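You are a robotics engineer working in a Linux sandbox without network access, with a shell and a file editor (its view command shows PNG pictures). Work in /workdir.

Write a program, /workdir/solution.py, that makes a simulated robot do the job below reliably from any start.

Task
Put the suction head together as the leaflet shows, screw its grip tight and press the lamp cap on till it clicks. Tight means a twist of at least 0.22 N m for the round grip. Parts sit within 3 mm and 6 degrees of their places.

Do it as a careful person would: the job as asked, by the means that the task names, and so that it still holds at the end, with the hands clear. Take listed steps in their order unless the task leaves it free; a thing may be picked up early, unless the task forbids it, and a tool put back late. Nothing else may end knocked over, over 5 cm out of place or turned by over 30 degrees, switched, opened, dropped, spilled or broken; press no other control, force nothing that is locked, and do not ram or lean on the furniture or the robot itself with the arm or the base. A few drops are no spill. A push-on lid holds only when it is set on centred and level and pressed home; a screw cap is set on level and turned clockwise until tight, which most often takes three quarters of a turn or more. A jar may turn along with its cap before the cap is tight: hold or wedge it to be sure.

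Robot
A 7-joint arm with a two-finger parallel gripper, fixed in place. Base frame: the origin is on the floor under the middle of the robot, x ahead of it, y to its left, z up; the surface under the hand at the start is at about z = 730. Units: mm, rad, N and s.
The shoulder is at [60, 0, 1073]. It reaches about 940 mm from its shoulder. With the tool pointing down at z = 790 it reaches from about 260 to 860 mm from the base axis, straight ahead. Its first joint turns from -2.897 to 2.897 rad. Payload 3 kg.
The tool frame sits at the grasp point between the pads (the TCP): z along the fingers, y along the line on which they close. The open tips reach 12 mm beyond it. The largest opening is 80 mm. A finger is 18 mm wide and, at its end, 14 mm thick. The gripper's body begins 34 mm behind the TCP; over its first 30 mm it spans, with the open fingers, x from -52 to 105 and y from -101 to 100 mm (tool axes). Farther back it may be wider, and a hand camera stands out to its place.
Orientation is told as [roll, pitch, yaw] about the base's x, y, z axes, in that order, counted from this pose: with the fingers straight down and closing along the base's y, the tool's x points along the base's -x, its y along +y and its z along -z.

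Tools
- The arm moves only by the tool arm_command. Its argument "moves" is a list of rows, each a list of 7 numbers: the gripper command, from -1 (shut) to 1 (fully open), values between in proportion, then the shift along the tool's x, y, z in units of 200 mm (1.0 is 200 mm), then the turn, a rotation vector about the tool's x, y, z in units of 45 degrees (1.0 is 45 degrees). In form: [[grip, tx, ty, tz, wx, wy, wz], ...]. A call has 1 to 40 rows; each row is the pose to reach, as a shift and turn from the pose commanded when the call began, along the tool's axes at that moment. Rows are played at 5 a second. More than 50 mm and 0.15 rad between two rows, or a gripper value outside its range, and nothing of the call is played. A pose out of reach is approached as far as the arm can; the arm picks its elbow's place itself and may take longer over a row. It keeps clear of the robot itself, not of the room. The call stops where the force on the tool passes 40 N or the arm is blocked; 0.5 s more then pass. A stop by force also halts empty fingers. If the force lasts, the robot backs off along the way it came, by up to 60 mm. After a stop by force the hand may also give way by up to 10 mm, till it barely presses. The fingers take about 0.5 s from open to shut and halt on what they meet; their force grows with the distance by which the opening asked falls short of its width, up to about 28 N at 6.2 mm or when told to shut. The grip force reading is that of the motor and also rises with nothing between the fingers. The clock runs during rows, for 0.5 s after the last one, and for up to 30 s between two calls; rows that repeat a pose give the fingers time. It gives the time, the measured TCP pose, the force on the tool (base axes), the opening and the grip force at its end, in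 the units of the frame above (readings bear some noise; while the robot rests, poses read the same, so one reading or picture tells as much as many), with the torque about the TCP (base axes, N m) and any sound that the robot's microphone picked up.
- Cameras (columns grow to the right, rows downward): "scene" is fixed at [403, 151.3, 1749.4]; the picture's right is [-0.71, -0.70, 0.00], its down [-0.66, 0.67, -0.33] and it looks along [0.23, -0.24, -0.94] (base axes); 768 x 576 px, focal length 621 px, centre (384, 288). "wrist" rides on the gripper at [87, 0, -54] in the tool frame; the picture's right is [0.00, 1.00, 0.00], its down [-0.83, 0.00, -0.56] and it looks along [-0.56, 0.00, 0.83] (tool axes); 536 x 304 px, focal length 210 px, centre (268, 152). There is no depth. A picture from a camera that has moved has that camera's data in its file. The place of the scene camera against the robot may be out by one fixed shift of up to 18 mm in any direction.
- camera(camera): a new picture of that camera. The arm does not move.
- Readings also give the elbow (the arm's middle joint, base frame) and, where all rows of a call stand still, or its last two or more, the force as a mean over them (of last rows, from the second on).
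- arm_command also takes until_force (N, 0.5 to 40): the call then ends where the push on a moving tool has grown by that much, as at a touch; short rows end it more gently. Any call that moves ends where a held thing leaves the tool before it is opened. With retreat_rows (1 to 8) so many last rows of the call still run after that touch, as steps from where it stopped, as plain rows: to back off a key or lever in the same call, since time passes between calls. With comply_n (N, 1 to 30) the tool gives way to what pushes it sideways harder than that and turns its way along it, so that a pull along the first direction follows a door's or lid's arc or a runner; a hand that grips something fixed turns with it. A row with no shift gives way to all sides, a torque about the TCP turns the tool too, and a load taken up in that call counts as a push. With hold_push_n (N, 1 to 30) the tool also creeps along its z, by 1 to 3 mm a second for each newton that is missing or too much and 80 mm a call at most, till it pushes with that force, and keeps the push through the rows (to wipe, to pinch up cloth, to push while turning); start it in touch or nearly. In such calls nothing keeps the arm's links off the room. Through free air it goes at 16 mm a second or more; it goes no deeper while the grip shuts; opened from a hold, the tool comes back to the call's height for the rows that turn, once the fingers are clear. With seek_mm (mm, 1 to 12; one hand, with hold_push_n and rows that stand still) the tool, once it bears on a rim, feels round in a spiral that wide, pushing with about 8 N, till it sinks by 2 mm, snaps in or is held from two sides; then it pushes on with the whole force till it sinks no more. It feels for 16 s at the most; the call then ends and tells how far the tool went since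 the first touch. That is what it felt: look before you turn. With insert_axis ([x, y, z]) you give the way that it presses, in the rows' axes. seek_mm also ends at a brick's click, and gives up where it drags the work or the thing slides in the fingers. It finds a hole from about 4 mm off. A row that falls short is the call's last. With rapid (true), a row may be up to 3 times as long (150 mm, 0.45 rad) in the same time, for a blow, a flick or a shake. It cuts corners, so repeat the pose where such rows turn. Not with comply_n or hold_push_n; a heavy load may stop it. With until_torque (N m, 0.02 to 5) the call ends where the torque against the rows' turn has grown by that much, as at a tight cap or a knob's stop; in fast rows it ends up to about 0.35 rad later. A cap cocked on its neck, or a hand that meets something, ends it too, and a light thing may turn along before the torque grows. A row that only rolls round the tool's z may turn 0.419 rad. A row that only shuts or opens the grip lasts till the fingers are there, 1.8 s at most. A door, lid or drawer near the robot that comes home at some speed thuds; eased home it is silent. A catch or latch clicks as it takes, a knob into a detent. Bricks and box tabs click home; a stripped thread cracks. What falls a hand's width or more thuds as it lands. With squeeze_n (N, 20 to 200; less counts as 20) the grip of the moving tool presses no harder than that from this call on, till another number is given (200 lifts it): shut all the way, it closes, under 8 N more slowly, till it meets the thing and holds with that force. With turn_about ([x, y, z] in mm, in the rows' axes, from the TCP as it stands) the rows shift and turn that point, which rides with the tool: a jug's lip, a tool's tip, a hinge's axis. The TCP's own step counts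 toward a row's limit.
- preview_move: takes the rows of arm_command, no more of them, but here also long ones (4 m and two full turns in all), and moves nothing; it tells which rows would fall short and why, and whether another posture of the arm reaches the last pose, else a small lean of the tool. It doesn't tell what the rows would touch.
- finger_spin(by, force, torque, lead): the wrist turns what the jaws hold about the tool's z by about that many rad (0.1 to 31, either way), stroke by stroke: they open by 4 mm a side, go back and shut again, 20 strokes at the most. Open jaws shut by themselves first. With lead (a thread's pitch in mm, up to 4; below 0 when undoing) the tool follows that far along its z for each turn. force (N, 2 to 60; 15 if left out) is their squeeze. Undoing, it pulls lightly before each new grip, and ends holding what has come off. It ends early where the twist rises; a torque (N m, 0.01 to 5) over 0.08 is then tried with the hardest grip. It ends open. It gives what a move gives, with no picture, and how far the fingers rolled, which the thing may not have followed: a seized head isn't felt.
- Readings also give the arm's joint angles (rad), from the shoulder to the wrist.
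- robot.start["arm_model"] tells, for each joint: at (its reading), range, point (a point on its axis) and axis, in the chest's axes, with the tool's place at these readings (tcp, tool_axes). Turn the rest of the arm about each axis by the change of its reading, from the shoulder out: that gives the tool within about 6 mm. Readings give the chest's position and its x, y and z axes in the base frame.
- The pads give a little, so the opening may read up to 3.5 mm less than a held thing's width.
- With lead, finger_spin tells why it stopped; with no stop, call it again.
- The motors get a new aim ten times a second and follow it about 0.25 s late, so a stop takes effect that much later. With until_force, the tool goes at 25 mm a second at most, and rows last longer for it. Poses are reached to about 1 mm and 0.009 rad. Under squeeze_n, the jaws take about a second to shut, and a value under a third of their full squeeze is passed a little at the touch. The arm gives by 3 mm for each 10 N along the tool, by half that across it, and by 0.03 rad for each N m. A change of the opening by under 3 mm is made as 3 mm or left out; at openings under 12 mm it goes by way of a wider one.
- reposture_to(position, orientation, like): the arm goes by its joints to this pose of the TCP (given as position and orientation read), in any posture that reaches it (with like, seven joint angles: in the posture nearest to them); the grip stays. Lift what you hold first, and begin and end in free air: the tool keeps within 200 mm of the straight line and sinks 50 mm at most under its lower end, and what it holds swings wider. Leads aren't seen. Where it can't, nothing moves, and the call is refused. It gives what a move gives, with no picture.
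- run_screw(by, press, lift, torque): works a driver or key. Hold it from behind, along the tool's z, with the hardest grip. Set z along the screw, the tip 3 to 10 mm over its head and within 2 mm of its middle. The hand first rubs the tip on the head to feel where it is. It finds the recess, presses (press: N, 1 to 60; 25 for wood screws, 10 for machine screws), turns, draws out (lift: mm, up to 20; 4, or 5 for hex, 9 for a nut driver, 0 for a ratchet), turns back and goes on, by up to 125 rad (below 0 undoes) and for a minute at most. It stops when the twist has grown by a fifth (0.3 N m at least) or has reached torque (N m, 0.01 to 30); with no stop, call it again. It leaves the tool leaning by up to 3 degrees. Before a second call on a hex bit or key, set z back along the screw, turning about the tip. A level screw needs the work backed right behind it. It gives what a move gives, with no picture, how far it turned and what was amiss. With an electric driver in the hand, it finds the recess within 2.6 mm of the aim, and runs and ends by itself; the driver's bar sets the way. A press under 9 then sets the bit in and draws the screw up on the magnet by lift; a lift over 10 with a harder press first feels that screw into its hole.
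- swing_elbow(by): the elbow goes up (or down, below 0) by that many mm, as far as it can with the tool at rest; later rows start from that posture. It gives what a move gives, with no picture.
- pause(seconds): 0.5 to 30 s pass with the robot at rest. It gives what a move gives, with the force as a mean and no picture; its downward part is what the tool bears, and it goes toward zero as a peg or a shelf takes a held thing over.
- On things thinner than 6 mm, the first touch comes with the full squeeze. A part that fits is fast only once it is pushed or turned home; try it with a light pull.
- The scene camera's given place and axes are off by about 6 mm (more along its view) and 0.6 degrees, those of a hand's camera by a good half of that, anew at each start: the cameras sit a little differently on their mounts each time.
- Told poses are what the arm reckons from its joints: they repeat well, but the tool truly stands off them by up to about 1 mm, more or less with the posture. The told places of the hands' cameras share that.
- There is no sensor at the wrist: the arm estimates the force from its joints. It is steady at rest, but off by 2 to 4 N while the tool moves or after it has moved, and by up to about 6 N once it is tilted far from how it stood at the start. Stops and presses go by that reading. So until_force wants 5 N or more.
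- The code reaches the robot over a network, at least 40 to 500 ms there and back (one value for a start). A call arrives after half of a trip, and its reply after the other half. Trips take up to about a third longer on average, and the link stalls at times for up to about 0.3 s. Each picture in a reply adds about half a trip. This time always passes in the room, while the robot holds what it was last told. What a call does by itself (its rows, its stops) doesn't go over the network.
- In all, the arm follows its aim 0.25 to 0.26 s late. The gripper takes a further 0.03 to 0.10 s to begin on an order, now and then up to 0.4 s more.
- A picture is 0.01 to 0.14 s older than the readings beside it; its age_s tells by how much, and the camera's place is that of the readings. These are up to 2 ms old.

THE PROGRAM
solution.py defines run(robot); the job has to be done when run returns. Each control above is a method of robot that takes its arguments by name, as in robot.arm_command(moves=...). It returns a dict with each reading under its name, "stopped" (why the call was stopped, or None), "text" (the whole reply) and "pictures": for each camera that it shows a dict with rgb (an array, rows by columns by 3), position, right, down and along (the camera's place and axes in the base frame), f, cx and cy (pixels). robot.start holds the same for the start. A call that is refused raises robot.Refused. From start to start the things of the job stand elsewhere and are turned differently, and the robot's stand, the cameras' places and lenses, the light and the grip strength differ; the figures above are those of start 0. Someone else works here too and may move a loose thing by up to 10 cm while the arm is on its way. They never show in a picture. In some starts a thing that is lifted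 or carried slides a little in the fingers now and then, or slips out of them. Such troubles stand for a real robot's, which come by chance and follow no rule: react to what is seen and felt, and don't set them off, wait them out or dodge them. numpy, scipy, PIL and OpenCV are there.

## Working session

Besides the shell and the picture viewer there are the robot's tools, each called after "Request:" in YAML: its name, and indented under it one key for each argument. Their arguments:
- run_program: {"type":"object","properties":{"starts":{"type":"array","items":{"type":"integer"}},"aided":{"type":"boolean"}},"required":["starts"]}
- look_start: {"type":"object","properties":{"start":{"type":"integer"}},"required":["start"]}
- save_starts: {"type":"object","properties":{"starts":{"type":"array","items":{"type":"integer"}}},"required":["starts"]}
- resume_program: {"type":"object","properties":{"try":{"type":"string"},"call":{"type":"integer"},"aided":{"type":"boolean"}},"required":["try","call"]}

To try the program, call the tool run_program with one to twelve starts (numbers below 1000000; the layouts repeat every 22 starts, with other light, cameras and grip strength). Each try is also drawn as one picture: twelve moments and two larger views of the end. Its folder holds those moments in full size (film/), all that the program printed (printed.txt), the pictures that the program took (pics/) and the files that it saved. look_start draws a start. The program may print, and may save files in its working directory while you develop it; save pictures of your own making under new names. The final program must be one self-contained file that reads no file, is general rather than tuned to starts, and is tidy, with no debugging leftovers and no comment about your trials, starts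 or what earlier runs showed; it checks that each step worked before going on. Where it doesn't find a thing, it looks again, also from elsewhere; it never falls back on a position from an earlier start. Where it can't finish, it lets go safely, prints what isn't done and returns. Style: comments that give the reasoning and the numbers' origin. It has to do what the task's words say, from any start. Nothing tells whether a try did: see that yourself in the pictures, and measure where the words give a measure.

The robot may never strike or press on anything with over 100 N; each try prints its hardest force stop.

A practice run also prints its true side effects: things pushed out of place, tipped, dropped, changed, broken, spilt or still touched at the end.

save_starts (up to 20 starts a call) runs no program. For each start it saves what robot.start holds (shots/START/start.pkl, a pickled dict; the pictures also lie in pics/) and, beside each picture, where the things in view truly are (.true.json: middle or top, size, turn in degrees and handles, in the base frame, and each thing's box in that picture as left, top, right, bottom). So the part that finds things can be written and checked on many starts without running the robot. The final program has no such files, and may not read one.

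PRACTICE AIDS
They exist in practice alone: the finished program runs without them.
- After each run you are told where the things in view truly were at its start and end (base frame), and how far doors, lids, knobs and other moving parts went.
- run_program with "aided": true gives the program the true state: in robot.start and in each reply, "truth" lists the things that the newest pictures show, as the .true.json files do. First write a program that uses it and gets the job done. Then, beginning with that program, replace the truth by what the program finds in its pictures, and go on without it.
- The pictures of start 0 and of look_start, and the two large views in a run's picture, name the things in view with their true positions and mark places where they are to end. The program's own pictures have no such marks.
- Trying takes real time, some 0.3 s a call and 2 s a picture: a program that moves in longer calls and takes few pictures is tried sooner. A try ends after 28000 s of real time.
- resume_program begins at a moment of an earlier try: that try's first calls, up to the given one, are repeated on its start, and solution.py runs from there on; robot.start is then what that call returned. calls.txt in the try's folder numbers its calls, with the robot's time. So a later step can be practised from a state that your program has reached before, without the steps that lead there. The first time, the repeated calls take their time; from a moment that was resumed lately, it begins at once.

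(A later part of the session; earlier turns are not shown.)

View /workdir/pics/m0.png

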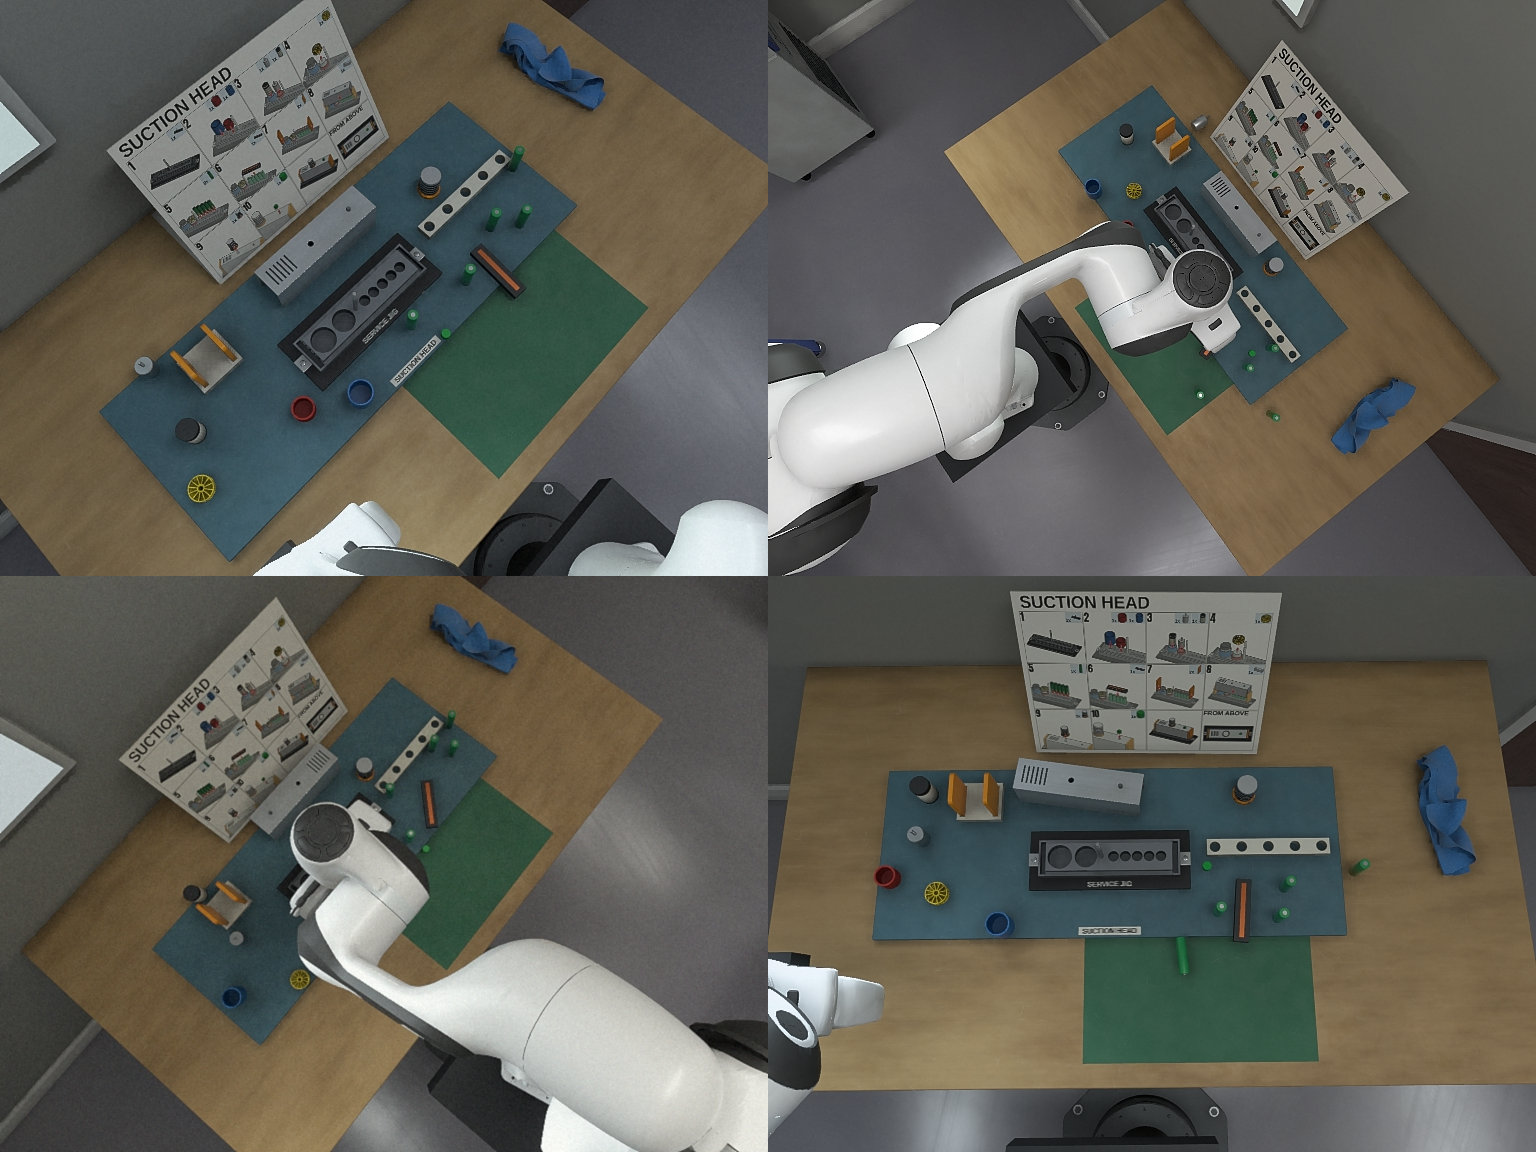

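View /workdir/pics/m1.png

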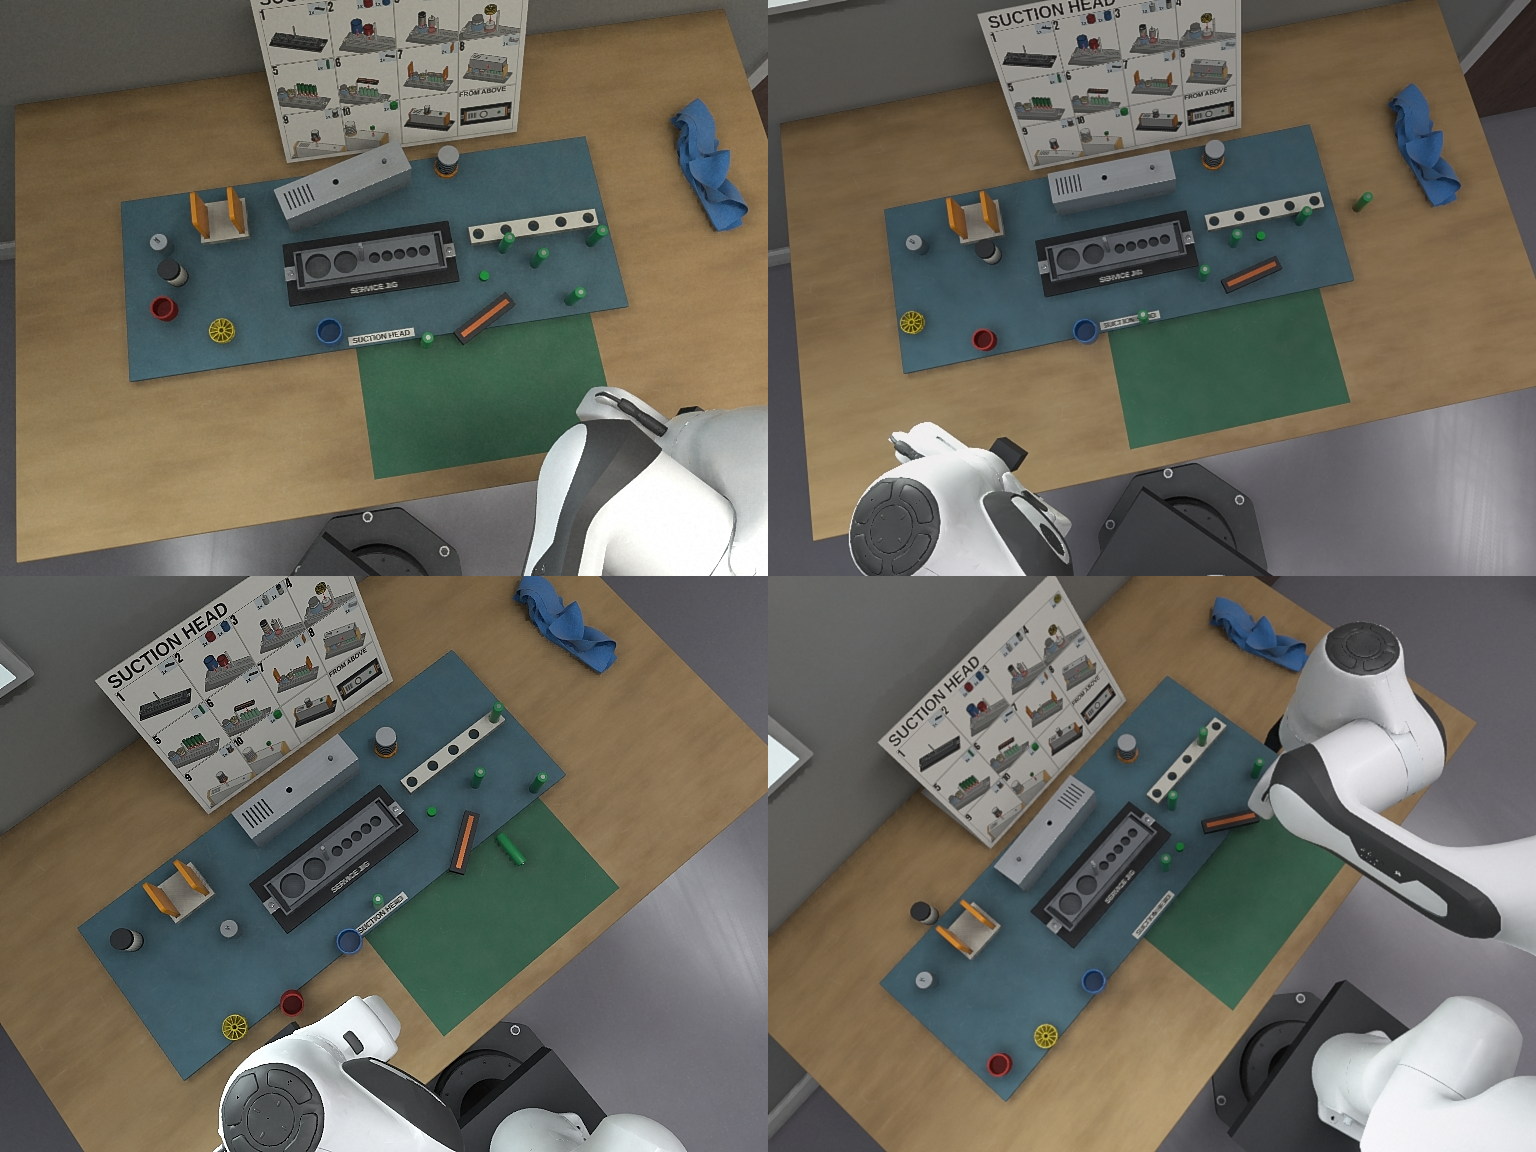

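```bash
cd /workdir; python3 -c "
from PIL import Image
W=Image.new('RGB',(1536,1152))
for i,s in enumerate([13,17,18,21]):
    W.paste(Image.open(f'shots/{s}/pics/000_scene.png'),((i%2)*768,(i//2)*576))
W.save(f'pics/m5.png')
"; cat runs/002_start1/pics/*.json | head -c 1500; ls runs runs/*
```

```text
{"position": [400.4, -161.9, 1831.1], "right": [0.8012, -0.5984, 0.0], "down": [-0.5937, -0.7948, -0.1256], "along": [0.0752, 0.1006, -0.9921], "f": 425.4, "cx": 384.0, "cy": 288.0, "age_s": 0.069}{"position": [403.1, -126.2, 1115.3], "right": [-0.0001, 1.0, -0.0015], "down": [0.827, 0.0009, 0.5621], "along": [0.5621, -0.0012, -0.827], "f": 210.2, "cx": 268.0, "cy": 152.0, "age_s": 0.026}runs:
002_start1

runs/002_start1:
pics
```

View /workdir/pics/m5.png

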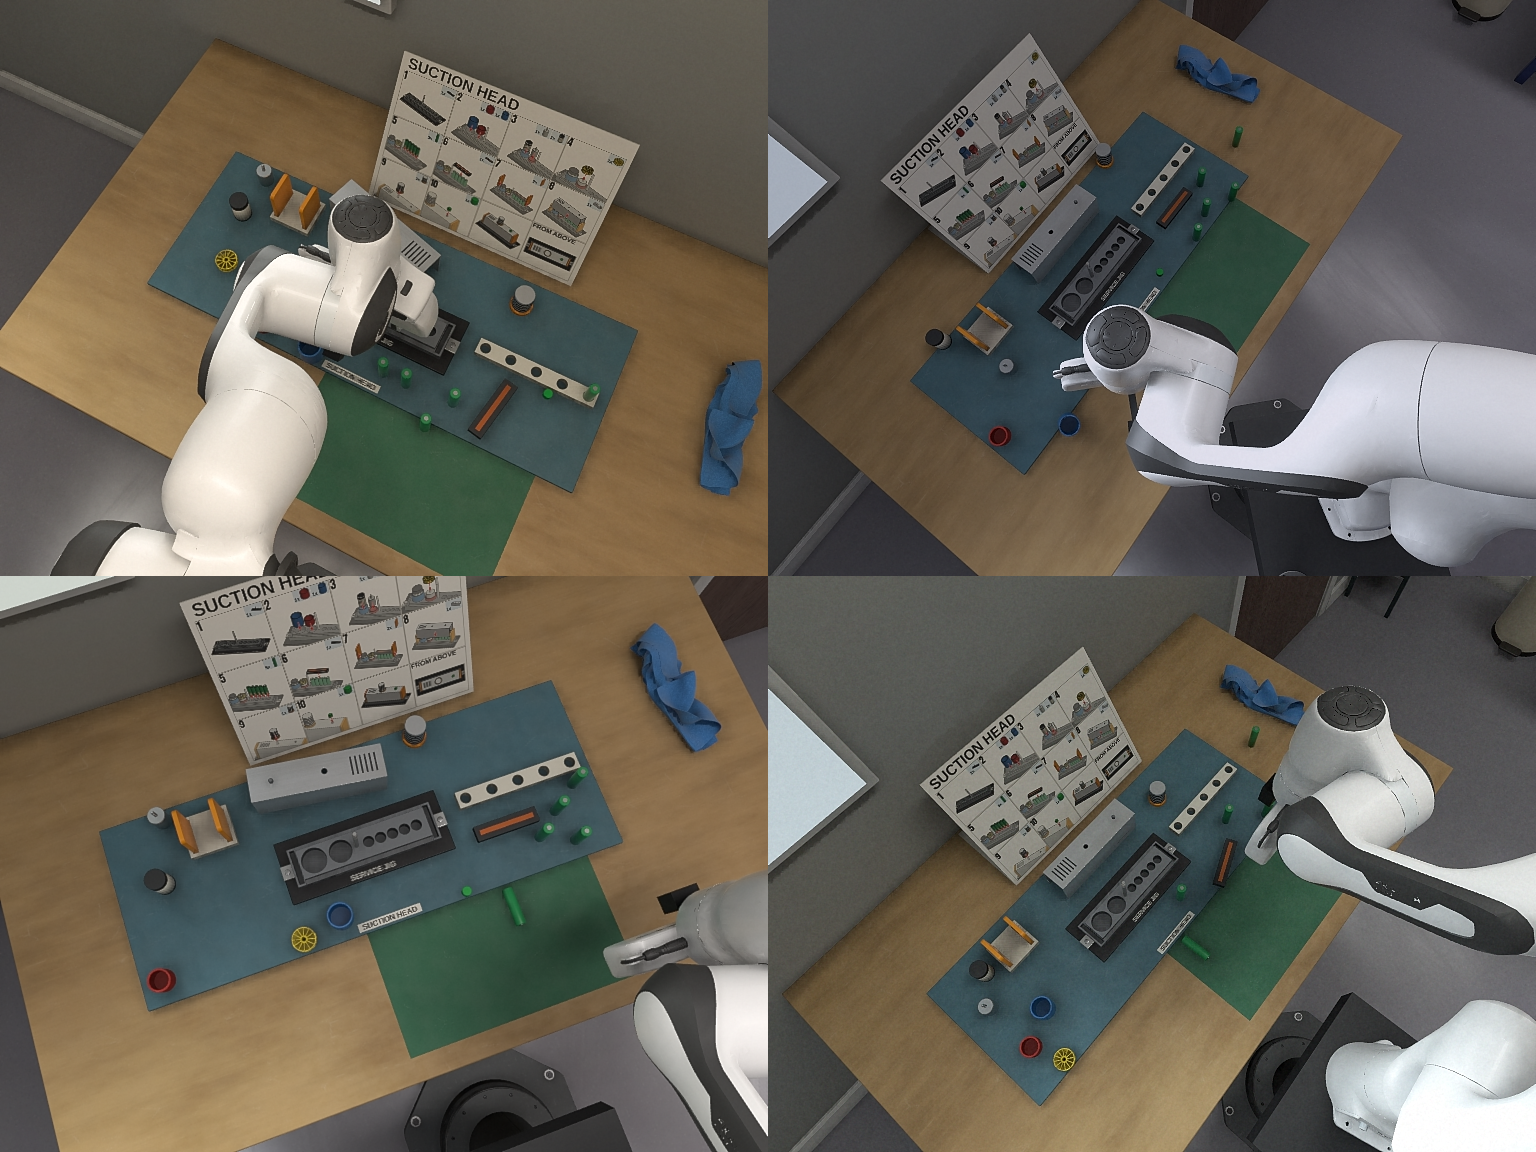

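```bash
mkdir -p /workdir/dev && cd /workdir && cat > dev/lib0.py <<'E'
import numpy as np, pickle, time
from scipy.spatial.transform import Rotation as Rot
R0=np.diag([-1.,1,-1])
def Rof(o): return Rot.from_euler('xyz',o).as_matrix()@R0
def Rz(a): return Rot.from_rotvec([0,0,a]).as_matrix()
def down(yaw,tilt=0): return Rz(np.radians(yaw))@R0@Rot.from_rotvec([0,np.radians(tilt),0]).as_matrix()
class Arm:
    def __init__(s,robot):
        s.r=robot; s.g=1.; s.take(robot.start); s.cp,s.cR=s.p.copy(),s.R.copy(); s.log=[]
    def take(s,o):
        s.o=o
        if 'position' in o:
            s.p=np.array(o['position'],float); s.R=Rof(o['orientation'])
        return o
    def go(s,p,R=None,g=None,step=45,astep=.14,hold=1,**kw):
        p=np.array(p,float); R=s.cR if R is None else R
        if g is not None: s.g=g
        d=s.cR.T@(p-s.cp); w=Rot.from_matrix(s.cR.T@R).as_rotvec()
        n=int(max(1,np.ceil(np.linalg.norm(d)/step),np.ceil(np.linalg.norm(w)/astep)))
        rows=[[s.g,*(d*k/n/200),*(w*k/n/(np.pi/4))] for k in range(1,n+1)]
        rows+=[rows[-1]]*hold
        o=s.take(s.r.arm_command(moves=[[float(x) for x in r] for r in rows],**kw))
        if o['stopped']: s.cp,s.cR=s.p.copy(),s.R.copy()
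        else: s.cp,s.cR=p,R
        return o
    def pic(s,tag,cam='wrist'):
        o=s.r.camera(camera=cam); c=dict(o['pictures'][cam]); c['p']=s.p; c['R']=s.R; c['tag']=tag; c['truth']=o.get('truth'); c['w']=s.o.get('grip_width')
        s.log.append(c); return c
    def save(s): pickle.dump(s.log,open('log.pkl','wb'))
E
cat dev/lib0.py > solution.py; cat >> solution.py <<'E'
def run(robot):
    a=Arm(robot)
    t0=time.time()
    o=a.go([560,-70,950],down(0))
    print(o.keys(), list(o['pictures'].keys())); print(o['text']); print(o.get('truth'))
    o=robot.camera(camera='scene'); print(o.keys()); print(o['text'])
    for tag,p,yaw,tilt in [('jig',[660,-70,900],0,0),('jigtop',[700,-70,870],0,-25),('jigL',[690,0,850],0,-20),('jigR',[690,-130,850],0,-20),
          ('jig90',[640,0,870],90,0),('jig-90',[640,-140,870],-90,0),('jigfront',[640,-70,850],0,0),('panels',[752,190,870],0,0),('panels2',[752,190,870],80,0),('cover',[740,-70,890],0,0),
          ('leaf',[700,-70,950],0,50),('leaf2',[740,30,950],0,50),('leaf3',[740,-170,950],0,50),('x',[660,-70,950],0,0),
          ('cup',[535,56,830],0,0),('mount',[584,136,830],0,0),('imp',[609,329,800],0,0),('filt',[681,282,850],0,0),('motor',[812,268,860],0,0),('x',[660,-70,950],0,0),
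          ('cell',[560,-88,850],0,0),('cap',[507,-117,830],-45,0),('bar',[519,-265,850],0,0),('grip',[716,-300,850],0,0)]:
        o=a.go(p,down(yaw,tilt)); print(tag,np.round(a.p-p,1),np.round(Rot.from_matrix(a.R@a.cR.T).as_rotvec(),4),o['stopped'],o['force'],o['t'],o['joint angles'],round(time.time()-t0,1))
        if tag!='x': a.pic(tag)
    a.save()
E
```

```text
(no output)
```

Request:
run_program:
  starts: [0]
  aided: true

```text
start 0: the program ran to its end; ended at 54 s after 48 calls; force stops 0; side effects: none; picture: runs/004_start0/film.png
truly, at the start (base frame, mm): dust cup middle [535.0, 56.0, 759.0], turned 57.0 degrees; filter cartridge middle [681.0, 282.0, 765.0], turned 26.0 degrees; motor mount middle [584.0, 136.0, 752.0], turned 156.0 degrees; fan motor middle [812.0, 268.0, 766.0], turned 143.0 degrees; impeller middle [609.0, 329.0, 744.0], turned 69.0 degrees; battery cell middle [560.0, -88.0, 770.0], turned -90.0 degrees; battery cell middle [547.0, -213.0, 770.0], turned 21.0 degrees; battery cell middle [551.0, -363.0, 770.0], turned 33.0 degrees; battery cell middle [584.0, -321.0, 770.0], turned 39.0 degrees; battery cell middle [635.0, -443.0, 770.0], turned -173.0 degrees; contact bar middle [519.0, -265.0, 744.0], turned 176.0 degrees; end panel middle [752.0, 220.0, 780.0], turned -90.0 degrees; end panel middle [752.0, 160.0, 780.0], turned -90.0 degrees; head cover middle [765.0, -70.0, 775.0], turned -90.0 degrees; round grip middle [716.0, -300.0, 764.0], turned -122.0 degrees; lamp cap middle [507.0, -117.0, 744.0], turned 15.0 degrees
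truly, at the end (base frame, mm): dust cup middle [522.0, 55.0, 759.0], turned 51.0 degrees; filter cartridge middle [681.0, 282.0, 765.0], turned 26.0 degrees; motor mount middle [584.0, 136.0, 752.0], turned 156.0 degrees; fan motor middle [812.0, 268.0, 766.0], turned 143.0 degrees; impeller middle [609.0, 329.0, 744.0], turned 69.0 degrees; battery cell middle [547.0, -86.0, 770.0], turned -73.0 degrees; battery cell middle [547.0, -213.0, 770.0], turned 21.0 degrees; battery cell middle [635.0, -443.0, 770.0], turned -173.0 degrees; contact bar middle [519.0, -265.0, 744.0], turned 176.0 degrees; end panel middle [752.0, 220.0, 780.0], turned -90.0 degrees; end panel middle [752.0, 160.0, 780.0], turned -90.0 degrees; head cover middle [765.0, -70.0, 775.0], turned -90.0 degrees; round grip middle [716.0, -300.0, 764.0], turned -122.0 degrees; lamp cap middle [507.0, -117.0, 744.0], turned 15.0 degrees; suction head kit board middle [660.0, -50.0, 742.0], turned -90.0 degrees; suction head chassis middle [606.0, -29.0, 793.0], turned -84.0 degrees
] [ 0.002  -0.     -0.0002] None [-1.5, 1.4, 1.5] 17.2 [0.325, 0.506, -0.578, 2.03, 0.417, 0.721, 1.056] 18.8
jigfront [ 0.  -0.2 -0.3] [ 0.    -0.002  0.   ] None [0.4, -0.5, -2.3] 20.5 [0.159, 0.456, -0.278, 2.091, 0.209, 0.62, -0.264] 22.6
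panels [0.  0.3 0.2] [-0.    -0.002 -0.002] None [-0.1, 2.5, -0.5] 22.7 [0.435, 0.764, -0.211, 1.478, 0.182, 0.918, 0.171] 24.8
panels2 [-0.3 -0.1  0.2] [-0.0026  0.0025  0.0017] None [0.6, 0.6, -1.5] 25.6 [0.223, 0.752, 0.056, 1.478, -0.051, 0.916, -1.103] 28.2
cover [-0.1 -0.5  0.2] [0.003 0.    0.   ] None [1.0, 1.2, -1.2] 28.4 [0.12, 0.634, -0.262, 1.656, 0.204, 0.878, -0.223] 31.4
leaf [  7.2   0.1 -12.6] [ 0.0014 -0.1817 -0.0014] None [0.0, 0.3, 1.9] 30.6 [-0.012, 1.178, -0.234, 0.529, 0.12, 2.133, -0.154] 33.8
leaf2 [-31.9 -94.1 -11.9] [ 0.0016 -0.1817  0.0006] None [-0.8, 1.2, 1.9] 31.5 [-0.021, 1.215, -0.216, 0.456, 0.115, 2.166, -0.14] 35.3
leaf3 [-33.9  85.8 -12.7] [ 0.0016 -0.1817  0.0006] None [0.9, 2.9, 2.6] 32.7 [-0.051, 1.25, -0.22, 0.393, 0.105, 2.19, -0.166] 36.8
x [-32.3  86.1 -26.8] [ 0.0018 -0.185  -0.0018] None [1.4, 2.0, 1.3] 35.4 [0.145, 0.206, -0.113, 2.285, 0.042, 0.468, 0.002] 39.1
cup [ -8.9  86.1 -48. ] [ 0.002  -0.183   0.0002] None [0.5, 1.2, 0.2] 37.1 [0.449, 0.421, -0.138, 2.513, -0.04, 0.037, 0.368] 41.1
mount [-10.1  85.6 -38.8] [ 0.0018 -0.181  -0.0018] None [-1.0, 1.6, -1.0] 38.6 [0.572, 0.508, -0.15, 2.274, -0.024, 0.199, 0.473] 42.8
imp [ -5.7  85.9 -33.5] [ 0.0018 -0.181  -0.0018] None [0.0, 0.9, -0.8] 40.4 [0.808, 0.815, -0.154, 1.745, -0.014, 0.449, 0.723] 44.8
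filt [-14.9  85.6 -21.6] [ 0.0018 -0.183  -0.0018] None [0.1, 0.4, -0.4] 41.9 [0.686, 0.742, -0.143, 1.681, -0.003, 0.571, 0.59] 46.7
motor [-18.9  85.2   1.9] [ 0.0018 -0.181  -0.0018] None [0.2, 0.8, -1.7] 43.3 [0.531, 1.054, -0.117, 1.007, 0.024, 0.922, 0.468] 48.7
x [-32.6  85.2 -27. ] [ 0.0038 -0.183  -0.0016] None [0.1, 2.5, 0.6] 46.0 [0.204, 0.208, -0.173, 2.286, 0.07, 0.468, -0.021] 51.5
cell [-13.1  85.9 -43.4] [ 0.0018 -0.183  -0.0018] None [-1.0, 2.0, -0.7] 47.5 [0.096, 0.342, -0.065, 2.534, 0.199, 0.084, -0.157] 53.5
cap [ -8.6  85.5 -52.9] [ 0.0009 -0.1836  0.0029] None [0.5, 2.4, 0.1] 49.6 [-0.03, 0.379, 0.07, 2.628, 0.579, -0.058, 0.234] 56.1
bar [-12.3  85.6 -50.7] [ 0.0022 -0.18    0.0022] None [0.0, 3.1, -0.8] 51.6 [-0.513, 0.356, 0.143, 2.538, 0.218, 0.089, -0.6] 58.4
grip [-14.7  85.8 -15.8] [ 0.002  -0.178   0.0002] None [-0.7, 2.2, 0.2] 53.5 [-0.339, 0.641, 0.014, 1.843, 0.108, 0.492, -0.421] 61.1
```

```bash
cd /workdir/runs/004_start0; ls . film pics | head -70; head -c 2500 printed.txt; cat calls.txt | head -8
```

```text
.:
calls.txt
film
film.png
log.pkl
pics
printed.txt
solution.py

film:
00_0s.png
01_3s.png
02_9s.png
03_17s.png
04_23s.png
05_28s.png
06_28s.png
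07_35s.png
08_40s.png
09_46s.png
10_52s.png
11_54s.png

pics:
000_scene.json
000_scene.png
000_wrist.json
000_wrist.png
002_scene.json
002_scene.png
004_wrist.json
004_wrist.png
006_wrist.json
006_wrist.png
008_wrist.json
008_wrist.png
011_wrist.json
011_wrist.png
013_wrist.json
013_wrist.png
016_wrist.json
016_wrist.png
018_wrist.json
018_wrist.png
021_wrist.json
021_wrist.png
023_wrist.json
023_wrist.png
026_wrist.json
026_wrist.png
028_wrist.json
028_wrist.png
030_wrist.json
030_wrist.png
032_wrist.json
032_wrist.png
036_wrist.json
036_wrist.png
038_wrist.json
038_wrist.png
041_wrist.json
041_wrist.png
043_wrist.json
043_wrist.png
045_wrist.json
045_wrist.png
049_wrist.json
049_wrist.png
051_wrist.json
051_wrist.png
dict_keys(['stopped', 'text', 't', 'position', 'orientation', 'force', 'ft_torque', 'grip_width', 'grasp_force', 'joint angles', 'elbow', "joints allow a turn about the tool's z of", 'chest position', 'chest axes', 'truth', 'pictures']) []
t: 2.6
position: [559.7, -71.0, 949.9]
orientation: [0.0, 0.0, 0.002]
force: [-0.6, 1.4, 0.6]
ft_torque: [-0.02, -0.01, -0.05]
grip_width: 79.9
grasp_force: 0.0
joint angles: [0.307, 0.051, -0.449, 2.354, 0.033, 0.742, -0.166]
elbow: [156.9, -7.1, 1385.0]
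joints allow a turn about the tool's z of: [2.269, -3.491]
chest position: [-0.1, -0.0, 1073.0]
chest axes: [[1.0, -0.0001, 0.0], [0.0001, 1.0, 0.0], [0.0, 0.0, 1.0]]
[{'name': 'dust cup', 'centre': [535.0, 56.0, 759.0], 'size': [42.0, 42.0, 42.0], 'yaw': 57.0, 'tilt': 0, 'foot_top_z': [738.0, 780.0]}, {'name': 'filter cartridge', 'centre': [681.0, 282.0, 765.0], 'size': [35.0, 35.0, 55.0], 'yaw': 26.0, 'tilt': 0, 'foot_top_z': [738.0, 793.0]}, {'name': 'motor mount', 'centre': [584.0, 136.0, 752.0], 'size': [38.0, 38.0, 28.0], 'yaw': 156.0, 'tilt': 0, 'foot_top_z': [738.0, 766.0]}, {'name': 'fan motor', 'centre': [812.0, 268.0, 766.0], 'size': [30.0, 30.0, 56.0], 'yaw': 143.0, 'tilt': 0, 'foot_top_z': [738.0, 794.0]}, {'name': 'impeller', 'centre': [609.0, 329.0, 744.0], 'size': [40.0, 40.0, 13.0], 'yaw': 69.0, 'tilt': 0, 'foot_top_z': [738.0, 751.0]}, {'name': 'battery cell', 'centre': [560.0, -88.0, 770.0], 'size': [18.0, 18.0, 65.0], 'yaw': -90.0, 'tilt': 0, 'foot_top_z': [738.0, 803.0]}, {'name': 'battery cell', 'centre': [547.0, -213.0, 770.0], 'size': [18.0, 18.0, 65.0], 'yaw': 21.0, 'tilt': 0, 'foot_top_z': [738.0, 803.0]}, {'name': 'battery cell', 'centre': [551.0, -363.0, 770.0], 'size': [18.0, 18.0, 65.0], 'yaw': 33.0, 'tilt': 0, 'foot_top_z': [738.0, 803.0]}, {'name': 'battery cell', 'centre': [584.0, -321.0, 770.0], 'size': [18.0, 18.0, 65.0], 'yaw': 39.0, 'tilt': 0, 'foot_top_z': [738.0, 803.0]}, {'name': 'battery cell', 'centre': [635.0, -443.0, 770.0], 'size': [18.0, 18.0, 65.0], 'yaw': -173.0, 'tilt': 0, 'foot_top_z': [738.0, 803.0]}, {'name': 'contact bar', 'centre': [519.0, -265.0, 744.0], 'size': [112.0, 27.0, 13.0], 'yaw': 176.0, 'tilt': 0, 'foot_top_z': [738.0, 751.0]}, {'name': 'end panel', 'centre': [752.0, 220.0, 780.0], 'size': [8.0, 58.0, 85.0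], 'yaw': -90.0, 'tilt': 0, 'foot_top_z': [738.0, 823.0]}, {'name': 'end panel', 'centre': [752.0, 160.0, 780.0], 'size': [8.0, 58.0, 85.0], 'yaw': -90.0, 'tilt': 0, 'foot_top_z': [738.0, 823.0]}, {'name'1 2.6 s arm_command
2 2.6 s camera
3 4.0 s arm_command
4 4.1 s camera
5 5.7 s arm_command
6 5.7 s camera
7 6.9 s arm_command
8 7.0 s camera
```

View /workdir/runs/004_start0/film.png

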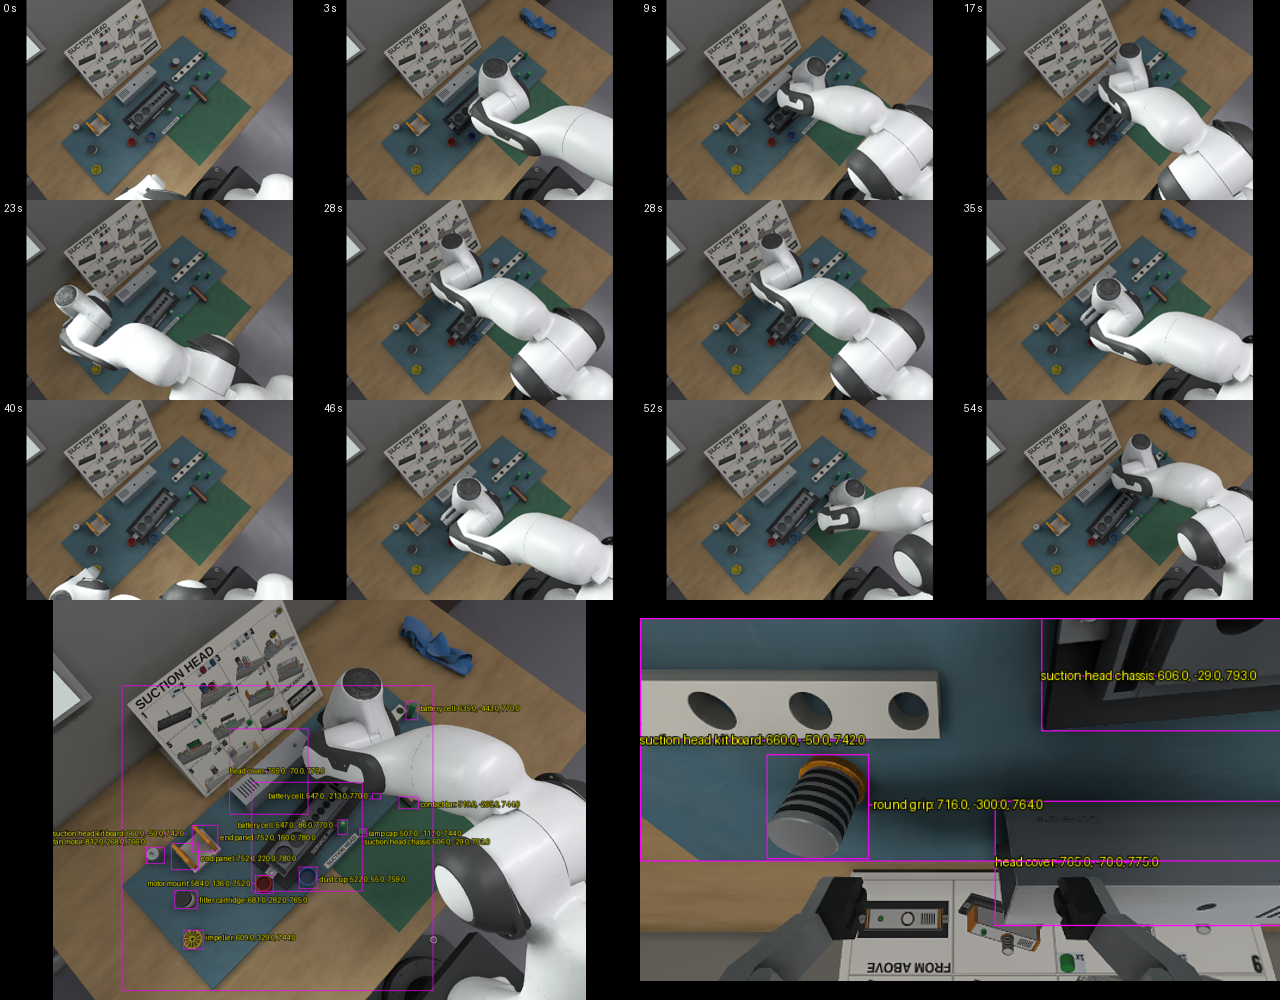

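```bash
cd /workdir; cat > dev/mont.py <<'E'
import pickle,sys,numpy as np,cv2
log=pickle.load(open(sys.argv[1],'rb'))
sel=sys.argv[3:]
sc=float(sys.argv[2])
ims=[]
for i,c in enumerate(log):
    if c['tag'] in sel or str(i) in sel:
        im=cv2.resize(np.ascontiguousarray(c['rgb'][::-1,::-1,::-1]),None,fx=sc,fy=sc,interpolation=cv2.INTER_CUBIC)
        cv2.putText(im,f"{i} {c['tag']}",(5,20),0,.6,(0,255,255),2); ims.append(im)
nc=max(1,int(1700//ims[0].shape[1]))
while len(ims)%nc: ims.append(ims[0]*0)
cv2.imwrite('pics/v.png',np.vstack([np.hstack(ims[i:i+nc]) for i in range(0,len(ims),nc)]))
E
python3 dev/mont.py runs/004_start0/log.pkl 1.55 jig jigtop jigL jigR jig90 jigfront
```

```text
(no output)
```

View /workdir/pics/v.png

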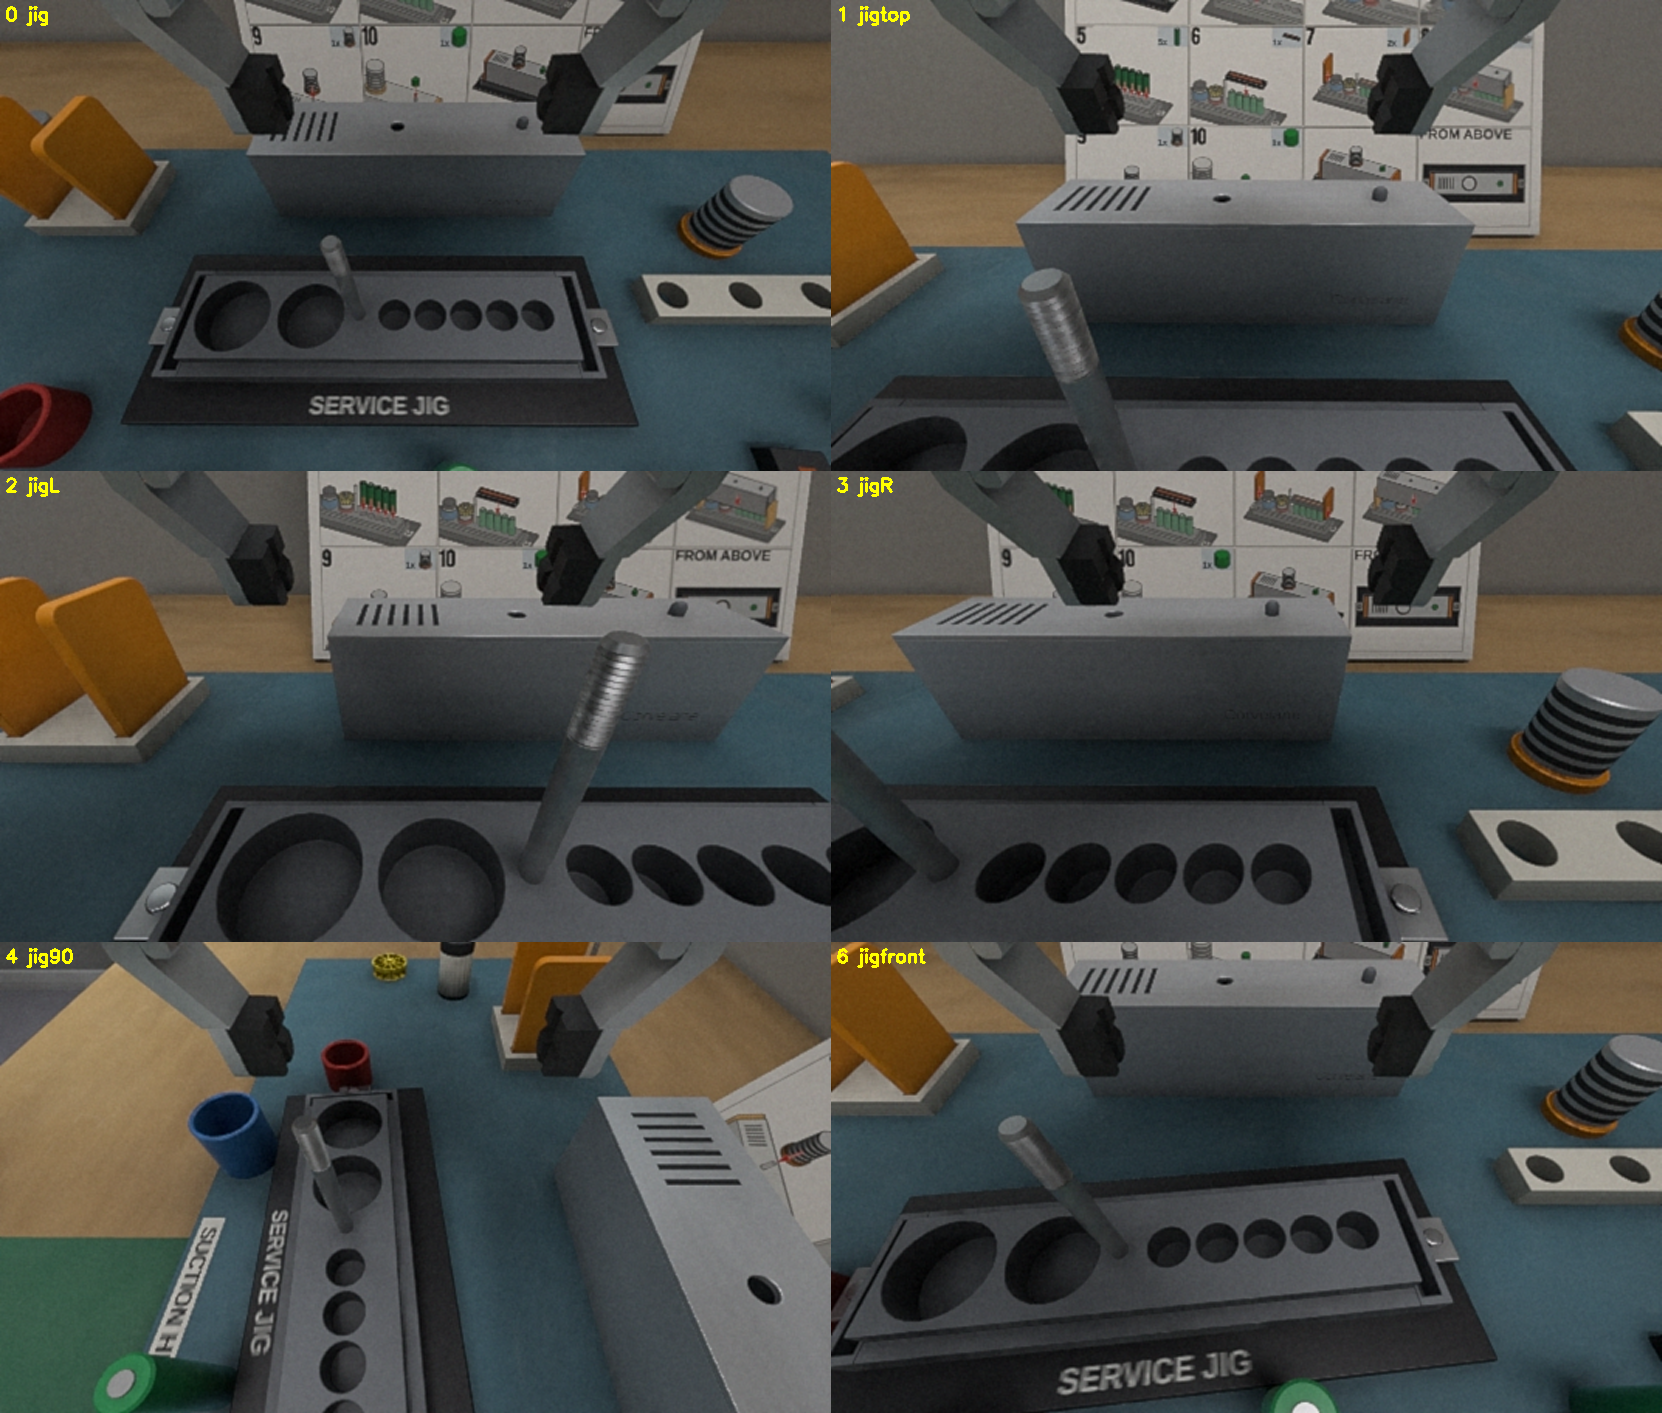

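```bash
cd /workdir && python3 - <<'E'
s=open('dev/lib0.py').read()
s=s.replace("if o['stopped']: s.cp","if o['stopped'] or np.linalg.norm(s.p-p)>2.5 or np.linalg.norm(Rot.from_matrix(s.R@R.T).as_rotvec())>.02: s.cp")
open('dev/lib0.py','w').write(s)
E
cat dev/lib0.py > solution.py; cat >> solution.py <<'E'
def run(robot):
    a=Arm(robot)
    def view(tag,tgt,dist,yaw,tilt):
        R=down(yaw,tilt); al=R@np.array([-.562,0,.827]); c=np.array(tgt)-al*dist; p=c-R@np.array([87,0,-54.])
        if np.linalg.norm(p[:2]-a.p[:2])>5 and min(p[2],a.p[2])<900:
            a.go([*a.p[:2],max(a.p[2],900)]); a.go([*p[:2],max(p[2],900)],R)
        o=a.go(p,R); print(tag,p.round(),np.round(a.p-p,1),o['stopped'],o['force']); a.pic(tag)
    a.go([560,-70,950],down(0))
    J=[640,-50,765]
    for yaw in (0,45,90,-45,-90):
        view('jig%d'%yaw,J,215,yaw,0)
    view('jigt',J,190,0,30)
    view('jigtL',[640,20,765],170,0,30)
    view('jigtR',[640,-120,765],170,0,30)
    view('jigLend',[640,30,765],150,-90,0)
    view('jigRend',[640,-140,765],130,90,0)
    view('jigfront',[640,-50,790],200,0,-25)
    view('panels',[752,190,780],150,0,0)
    view('panels2',[752,190,780],150,80,0)
    view('cover',[765,-70,800],170,0,0)
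    view('cover2',[765,-70,800],230,80,0)
    for y in (40,-50,-140):
        a.go([640,y,950],down(0,-35)); a.go([790,y,930],down(0,-35)); a.pic('leaf')
    a.go([640,y,950],down(0,0))
    for tag,p in [('cup',[535,56,765]),('mount',[584,136,755]),('imp',[609,329,745]),('filt',[681,282,775]),('motor',[812,268,775]),('cell',[547,-213,785]),('cap',[507,-117,745]),('bar',[519,-265,745]),('grip',[716,-300,770])]:
        view(tag,p,135,0,0)
        view(tag+'2',p,135,60 if p[1]>0 else -60,0)
    a.go([500,0,1000],down(0))
    a.go([450,100,1400],down(0,-90)); a.pic('hand','scene'); print(a.p,a.R.round(2))
    a.go([450,100,1400],a.R@Rz(np.pi/2)); a.pic('hand2','scene'); print(a.p,a.R.round(2))
    a.go([450,100,1400],g=-.5,hold=5); a.pic('hand3','scene'); a.pic('f')
    a.go([450,100,1400],down(0,-90))
    a.go([450,100,1450],down(0,-165)); a.pic('hand4','scene'); print(a.p,a.R.round(2))
    a.save()
E
```

```text
(no output)
```

Request:
run_program:
  starts: [0]

```text
start 0: the program ran to its end; ended at 191 s after 152 calls; force stops 2, the hardest at 40 N; side effects: none; picture: runs/005_start0/film.png
truly, at the start (base frame, mm): dust cup middle [535.0, 56.0, 759.0], turned 57.0 degrees; filter cartridge middle [681.0, 282.0, 765.0], turned 26.0 degrees; motor mount middle [584.0, 136.0, 752.0], turned 156.0 degrees; fan motor middle [812.0, 268.0, 766.0], turned 143.0 degrees; impeller middle [609.0, 329.0, 744.0], turned 69.0 degrees; battery cell middle [560.0, -88.0, 770.0], turned -90.0 degrees; battery cell middle [547.0, -213.0, 770.0], turned 21.0 degrees; battery cell middle [551.0, -363.0, 770.0], turned 33.0 degrees; battery cell middle [584.0, -321.0, 770.0], turned 39.0 degrees; battery cell middle [635.0, -443.0, 770.0],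 turned -173.0 degrees; contact bar middle [519.0, -265.0, 744.0], turned 176.0 degrees; end panel middle [752.0, 220.0, 780.0], turned -90.0 degrees; end panel middle [752.0, 160.0, 780.0], turned -90.0 degrees; head cover middle [765.0, -70.0, 775.0], turned -90.0 degrees; round grip middle [716.0, -300.0, 764.0], turned -122.0 degrees; lamp cap middle [507.0, -117.0, 744.0], turned 15.0 degrees
truly, at the end (base frame, mm): dust cup middle [536.0, 126.0, 759.0], turned 57.0 degrees; filter cartridge middle [681.0, 282.0, 765.0], turned 26.0 degrees; motor mount middle [584.0, 136.0, 752.0], turned 156.0 degrees; fan motor middle [812.0, 268.0, 766.0], turned 143.0 degrees; impeller middle [609.0, 329.0, 744.0], turned 69.0 degrees; battery cell middle [560.0, -88.0, 770.0], turned -90.0 degrees; battery cell middle [547.0, -213.0, 770.0], turned 21.0 degrees; battery cell middle [551.0, -363.0, 770.0], turned 33.0 degrees; battery cell middle [584.0, -321.0, 770.0], turned 39.0 degrees; battery cell middle [635.0, -443.0, 770.0], turned -173.0 degrees; contact bar middle [519.0, -265.0, 744.0], turned 176.0 degrees; end panel middle [752.0, 220.0, 780.0], turned -90.0 degrees; end panel middle [752.0, 160.0, 780.0], turned -90.0 degrees; head cover middle [765.0, -70.0, 775.0], turned -90.0 degrees; round grip middle [716.0, -300.0, 764.0], turned -122.0 degrees; lamp cap middle [507.0, -117.0, 744.0], turned 15.0 degrees
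one [-0.4, 0.6, 0.6]
jig90 [640. -84. 889.] [ 0.1 -0.1 -0. ] None [0.0, 0.4, 1.1]
jig-45 [616. -26. 889.] [ 0.1 -1.  -0.1] None [2.5, 2.7, -0.1]
jig-90 [640. -16. 889.] [-0.1 -0.2  0.1] None [0.0, 1.0, 1.2]
jigt [674. -50. 864.] [-0.4 -0.2 -0.6] None [0.6, 1.7, 1.9]
jigtL [676.  20. 844.] [-0.3 -0.6 -0.4] None [0.7, 2.2, 2.0]
jigtR [ 676. -120.  844.] [-0.1  0.  -0.6] None [0.0, 1.1, 1.2]
jigLend [640.  27. 835.] [ 0.3  0.2 -0.2] None [0.3, 0.6, -1.1]
jigRend [ 640. -126.  819.] [-0.1 -0.6 -0.1] None [-0.4, 1.9, -0.4]
jigfront [570. -50. 880.] [ 0.1 -0.4 -0.2] None [-0.3, 0.9, -0.9]
panels [755. 190. 850.] [-0.2 -0.1 -0.3] None [0.9, 2.2, -1.0]
panels2 [752. 193. 850.] [ 0.1 -0.1 -0.1] None [0.2, 0.6, -0.1]
cover [756. -70. 887.] [ 0.3  0.2 -0.3] None [-1.2, 0.7, 1.5]
cover2 [ 758. -112.  936.] [ 0.   0.1 -0.3] None [0.6, 2.5, -0.5]
cup [546.  56. 823.] [-0.  -0.7  0.2] None [-0.1, 0.7, 1.3]
cup2 [541.  66. 823.] [-0.3 -0.  -0. ] None [-0.6, -0.1, -0.1]
mount [595. 136. 813.] [0.5 0.2 0.4] None [0.6, 0.2, -0.1]
mount2 [590. 146. 813.] [-0.1 -0.1 -0.4] None [0.1, 1.1, -0.5]
imp [620. 329. 803.] [ 0.2 -0.6  0.2] None [-0.4, 1.6, 0.6]
imp2 [615. 339. 803.] [ 0.1 -0.7 -0.5] None [1.9, 1.3, -0.6]
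filt [692. 282. 833.] [ 0.1 -0.3 -0. ] None [1.3, 2.0, 0.1]
filt2 [687. 292. 833.] [ 0.2 -1.  -0.4] None [-0.3, 0.5, -0.7]
motor [823. 268. 833.] [-2.  -1.6 67.1] None [-0.8, 1.5, -0.7]
motor2 [818. 278. 833.] [-0.4  0.7  0.3] None [-0.7, 1.6, -0.2]
cell [ 558. -213.  843.] [-0.5  0.2 -1. ] None [0.2, 1.3, -0.6]
cell2 [ 553. -223.  843.] [-1.2  0.9 -1.4] None [0.9, 1.5, 0.5]
cap [ 518. -117.  803.] [-0.5  0.8 -1. ] None [0.8, 0.4, -0.6]
cap2 [ 513. -127.  803.] [ 1.5  1.3 11.5] stopped in row 4: the force on the tool passed its limit at 40 N (the readings are from after the stop); the commanded pose is now the measured one [0.2, -0.1, 3.9]
bar [ 530. -265.  803.] [ 0.9  0.2 11.3] stopped in row 4: the force on the tool passed its limit at 40 N (the readings are from after the stop); the commanded pose is now the measured one [-0.9, 0.7, 2.1]
bar2 [ 525. -275.  803.] [-0.4 -0.3 -0.4] None [0.6, 3.0, 0.3]
grip [ 727. -300.  828.] [-0.3 -0.2 -0.6] None [0.5, 0.4, -0.4]
grip2 [ 722. -310.  828.] [-0.2  0.1 -1.2] None [0.3, 2.1, -0.7]
[ 451.   103.6 1398.1] [[-0.  0.  1.]
 [-0.  1. -0.]
 [-1. -0. -0.]]
[ 450.2  100.  1399.6] [[ 0.   -0.    1.  ]
 [ 1.    0.01 -0.  ]
 [-0.    1.    0.  ]]
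[ 450.3   99.7 1407.8] [[ 0.2  -0.01  0.98]
 [ 0.    1.    0.01]
 [-0.98 -0.    0.2 ]]
```

```bash
cd /workdir; python3 - <<'E'
import pickle,cv2,numpy as np
log=pickle.load(open('runs/005_start0/log.pkl','rb'))
ims=[c['rgb'][...,::-1] for c in log if c['tag'].startswith('hand')]
cv2.imwrite('pics/v2.png',np.vstack([np.hstack(ims[:2]),np.hstack(ims[2:])]))
E
python3 dev/mont.py runs/005_start0/log.pkl 1.55 jigt jigtL jigtR jigLend jigRend jigfront panels panels2
```

```text
(no output)
```

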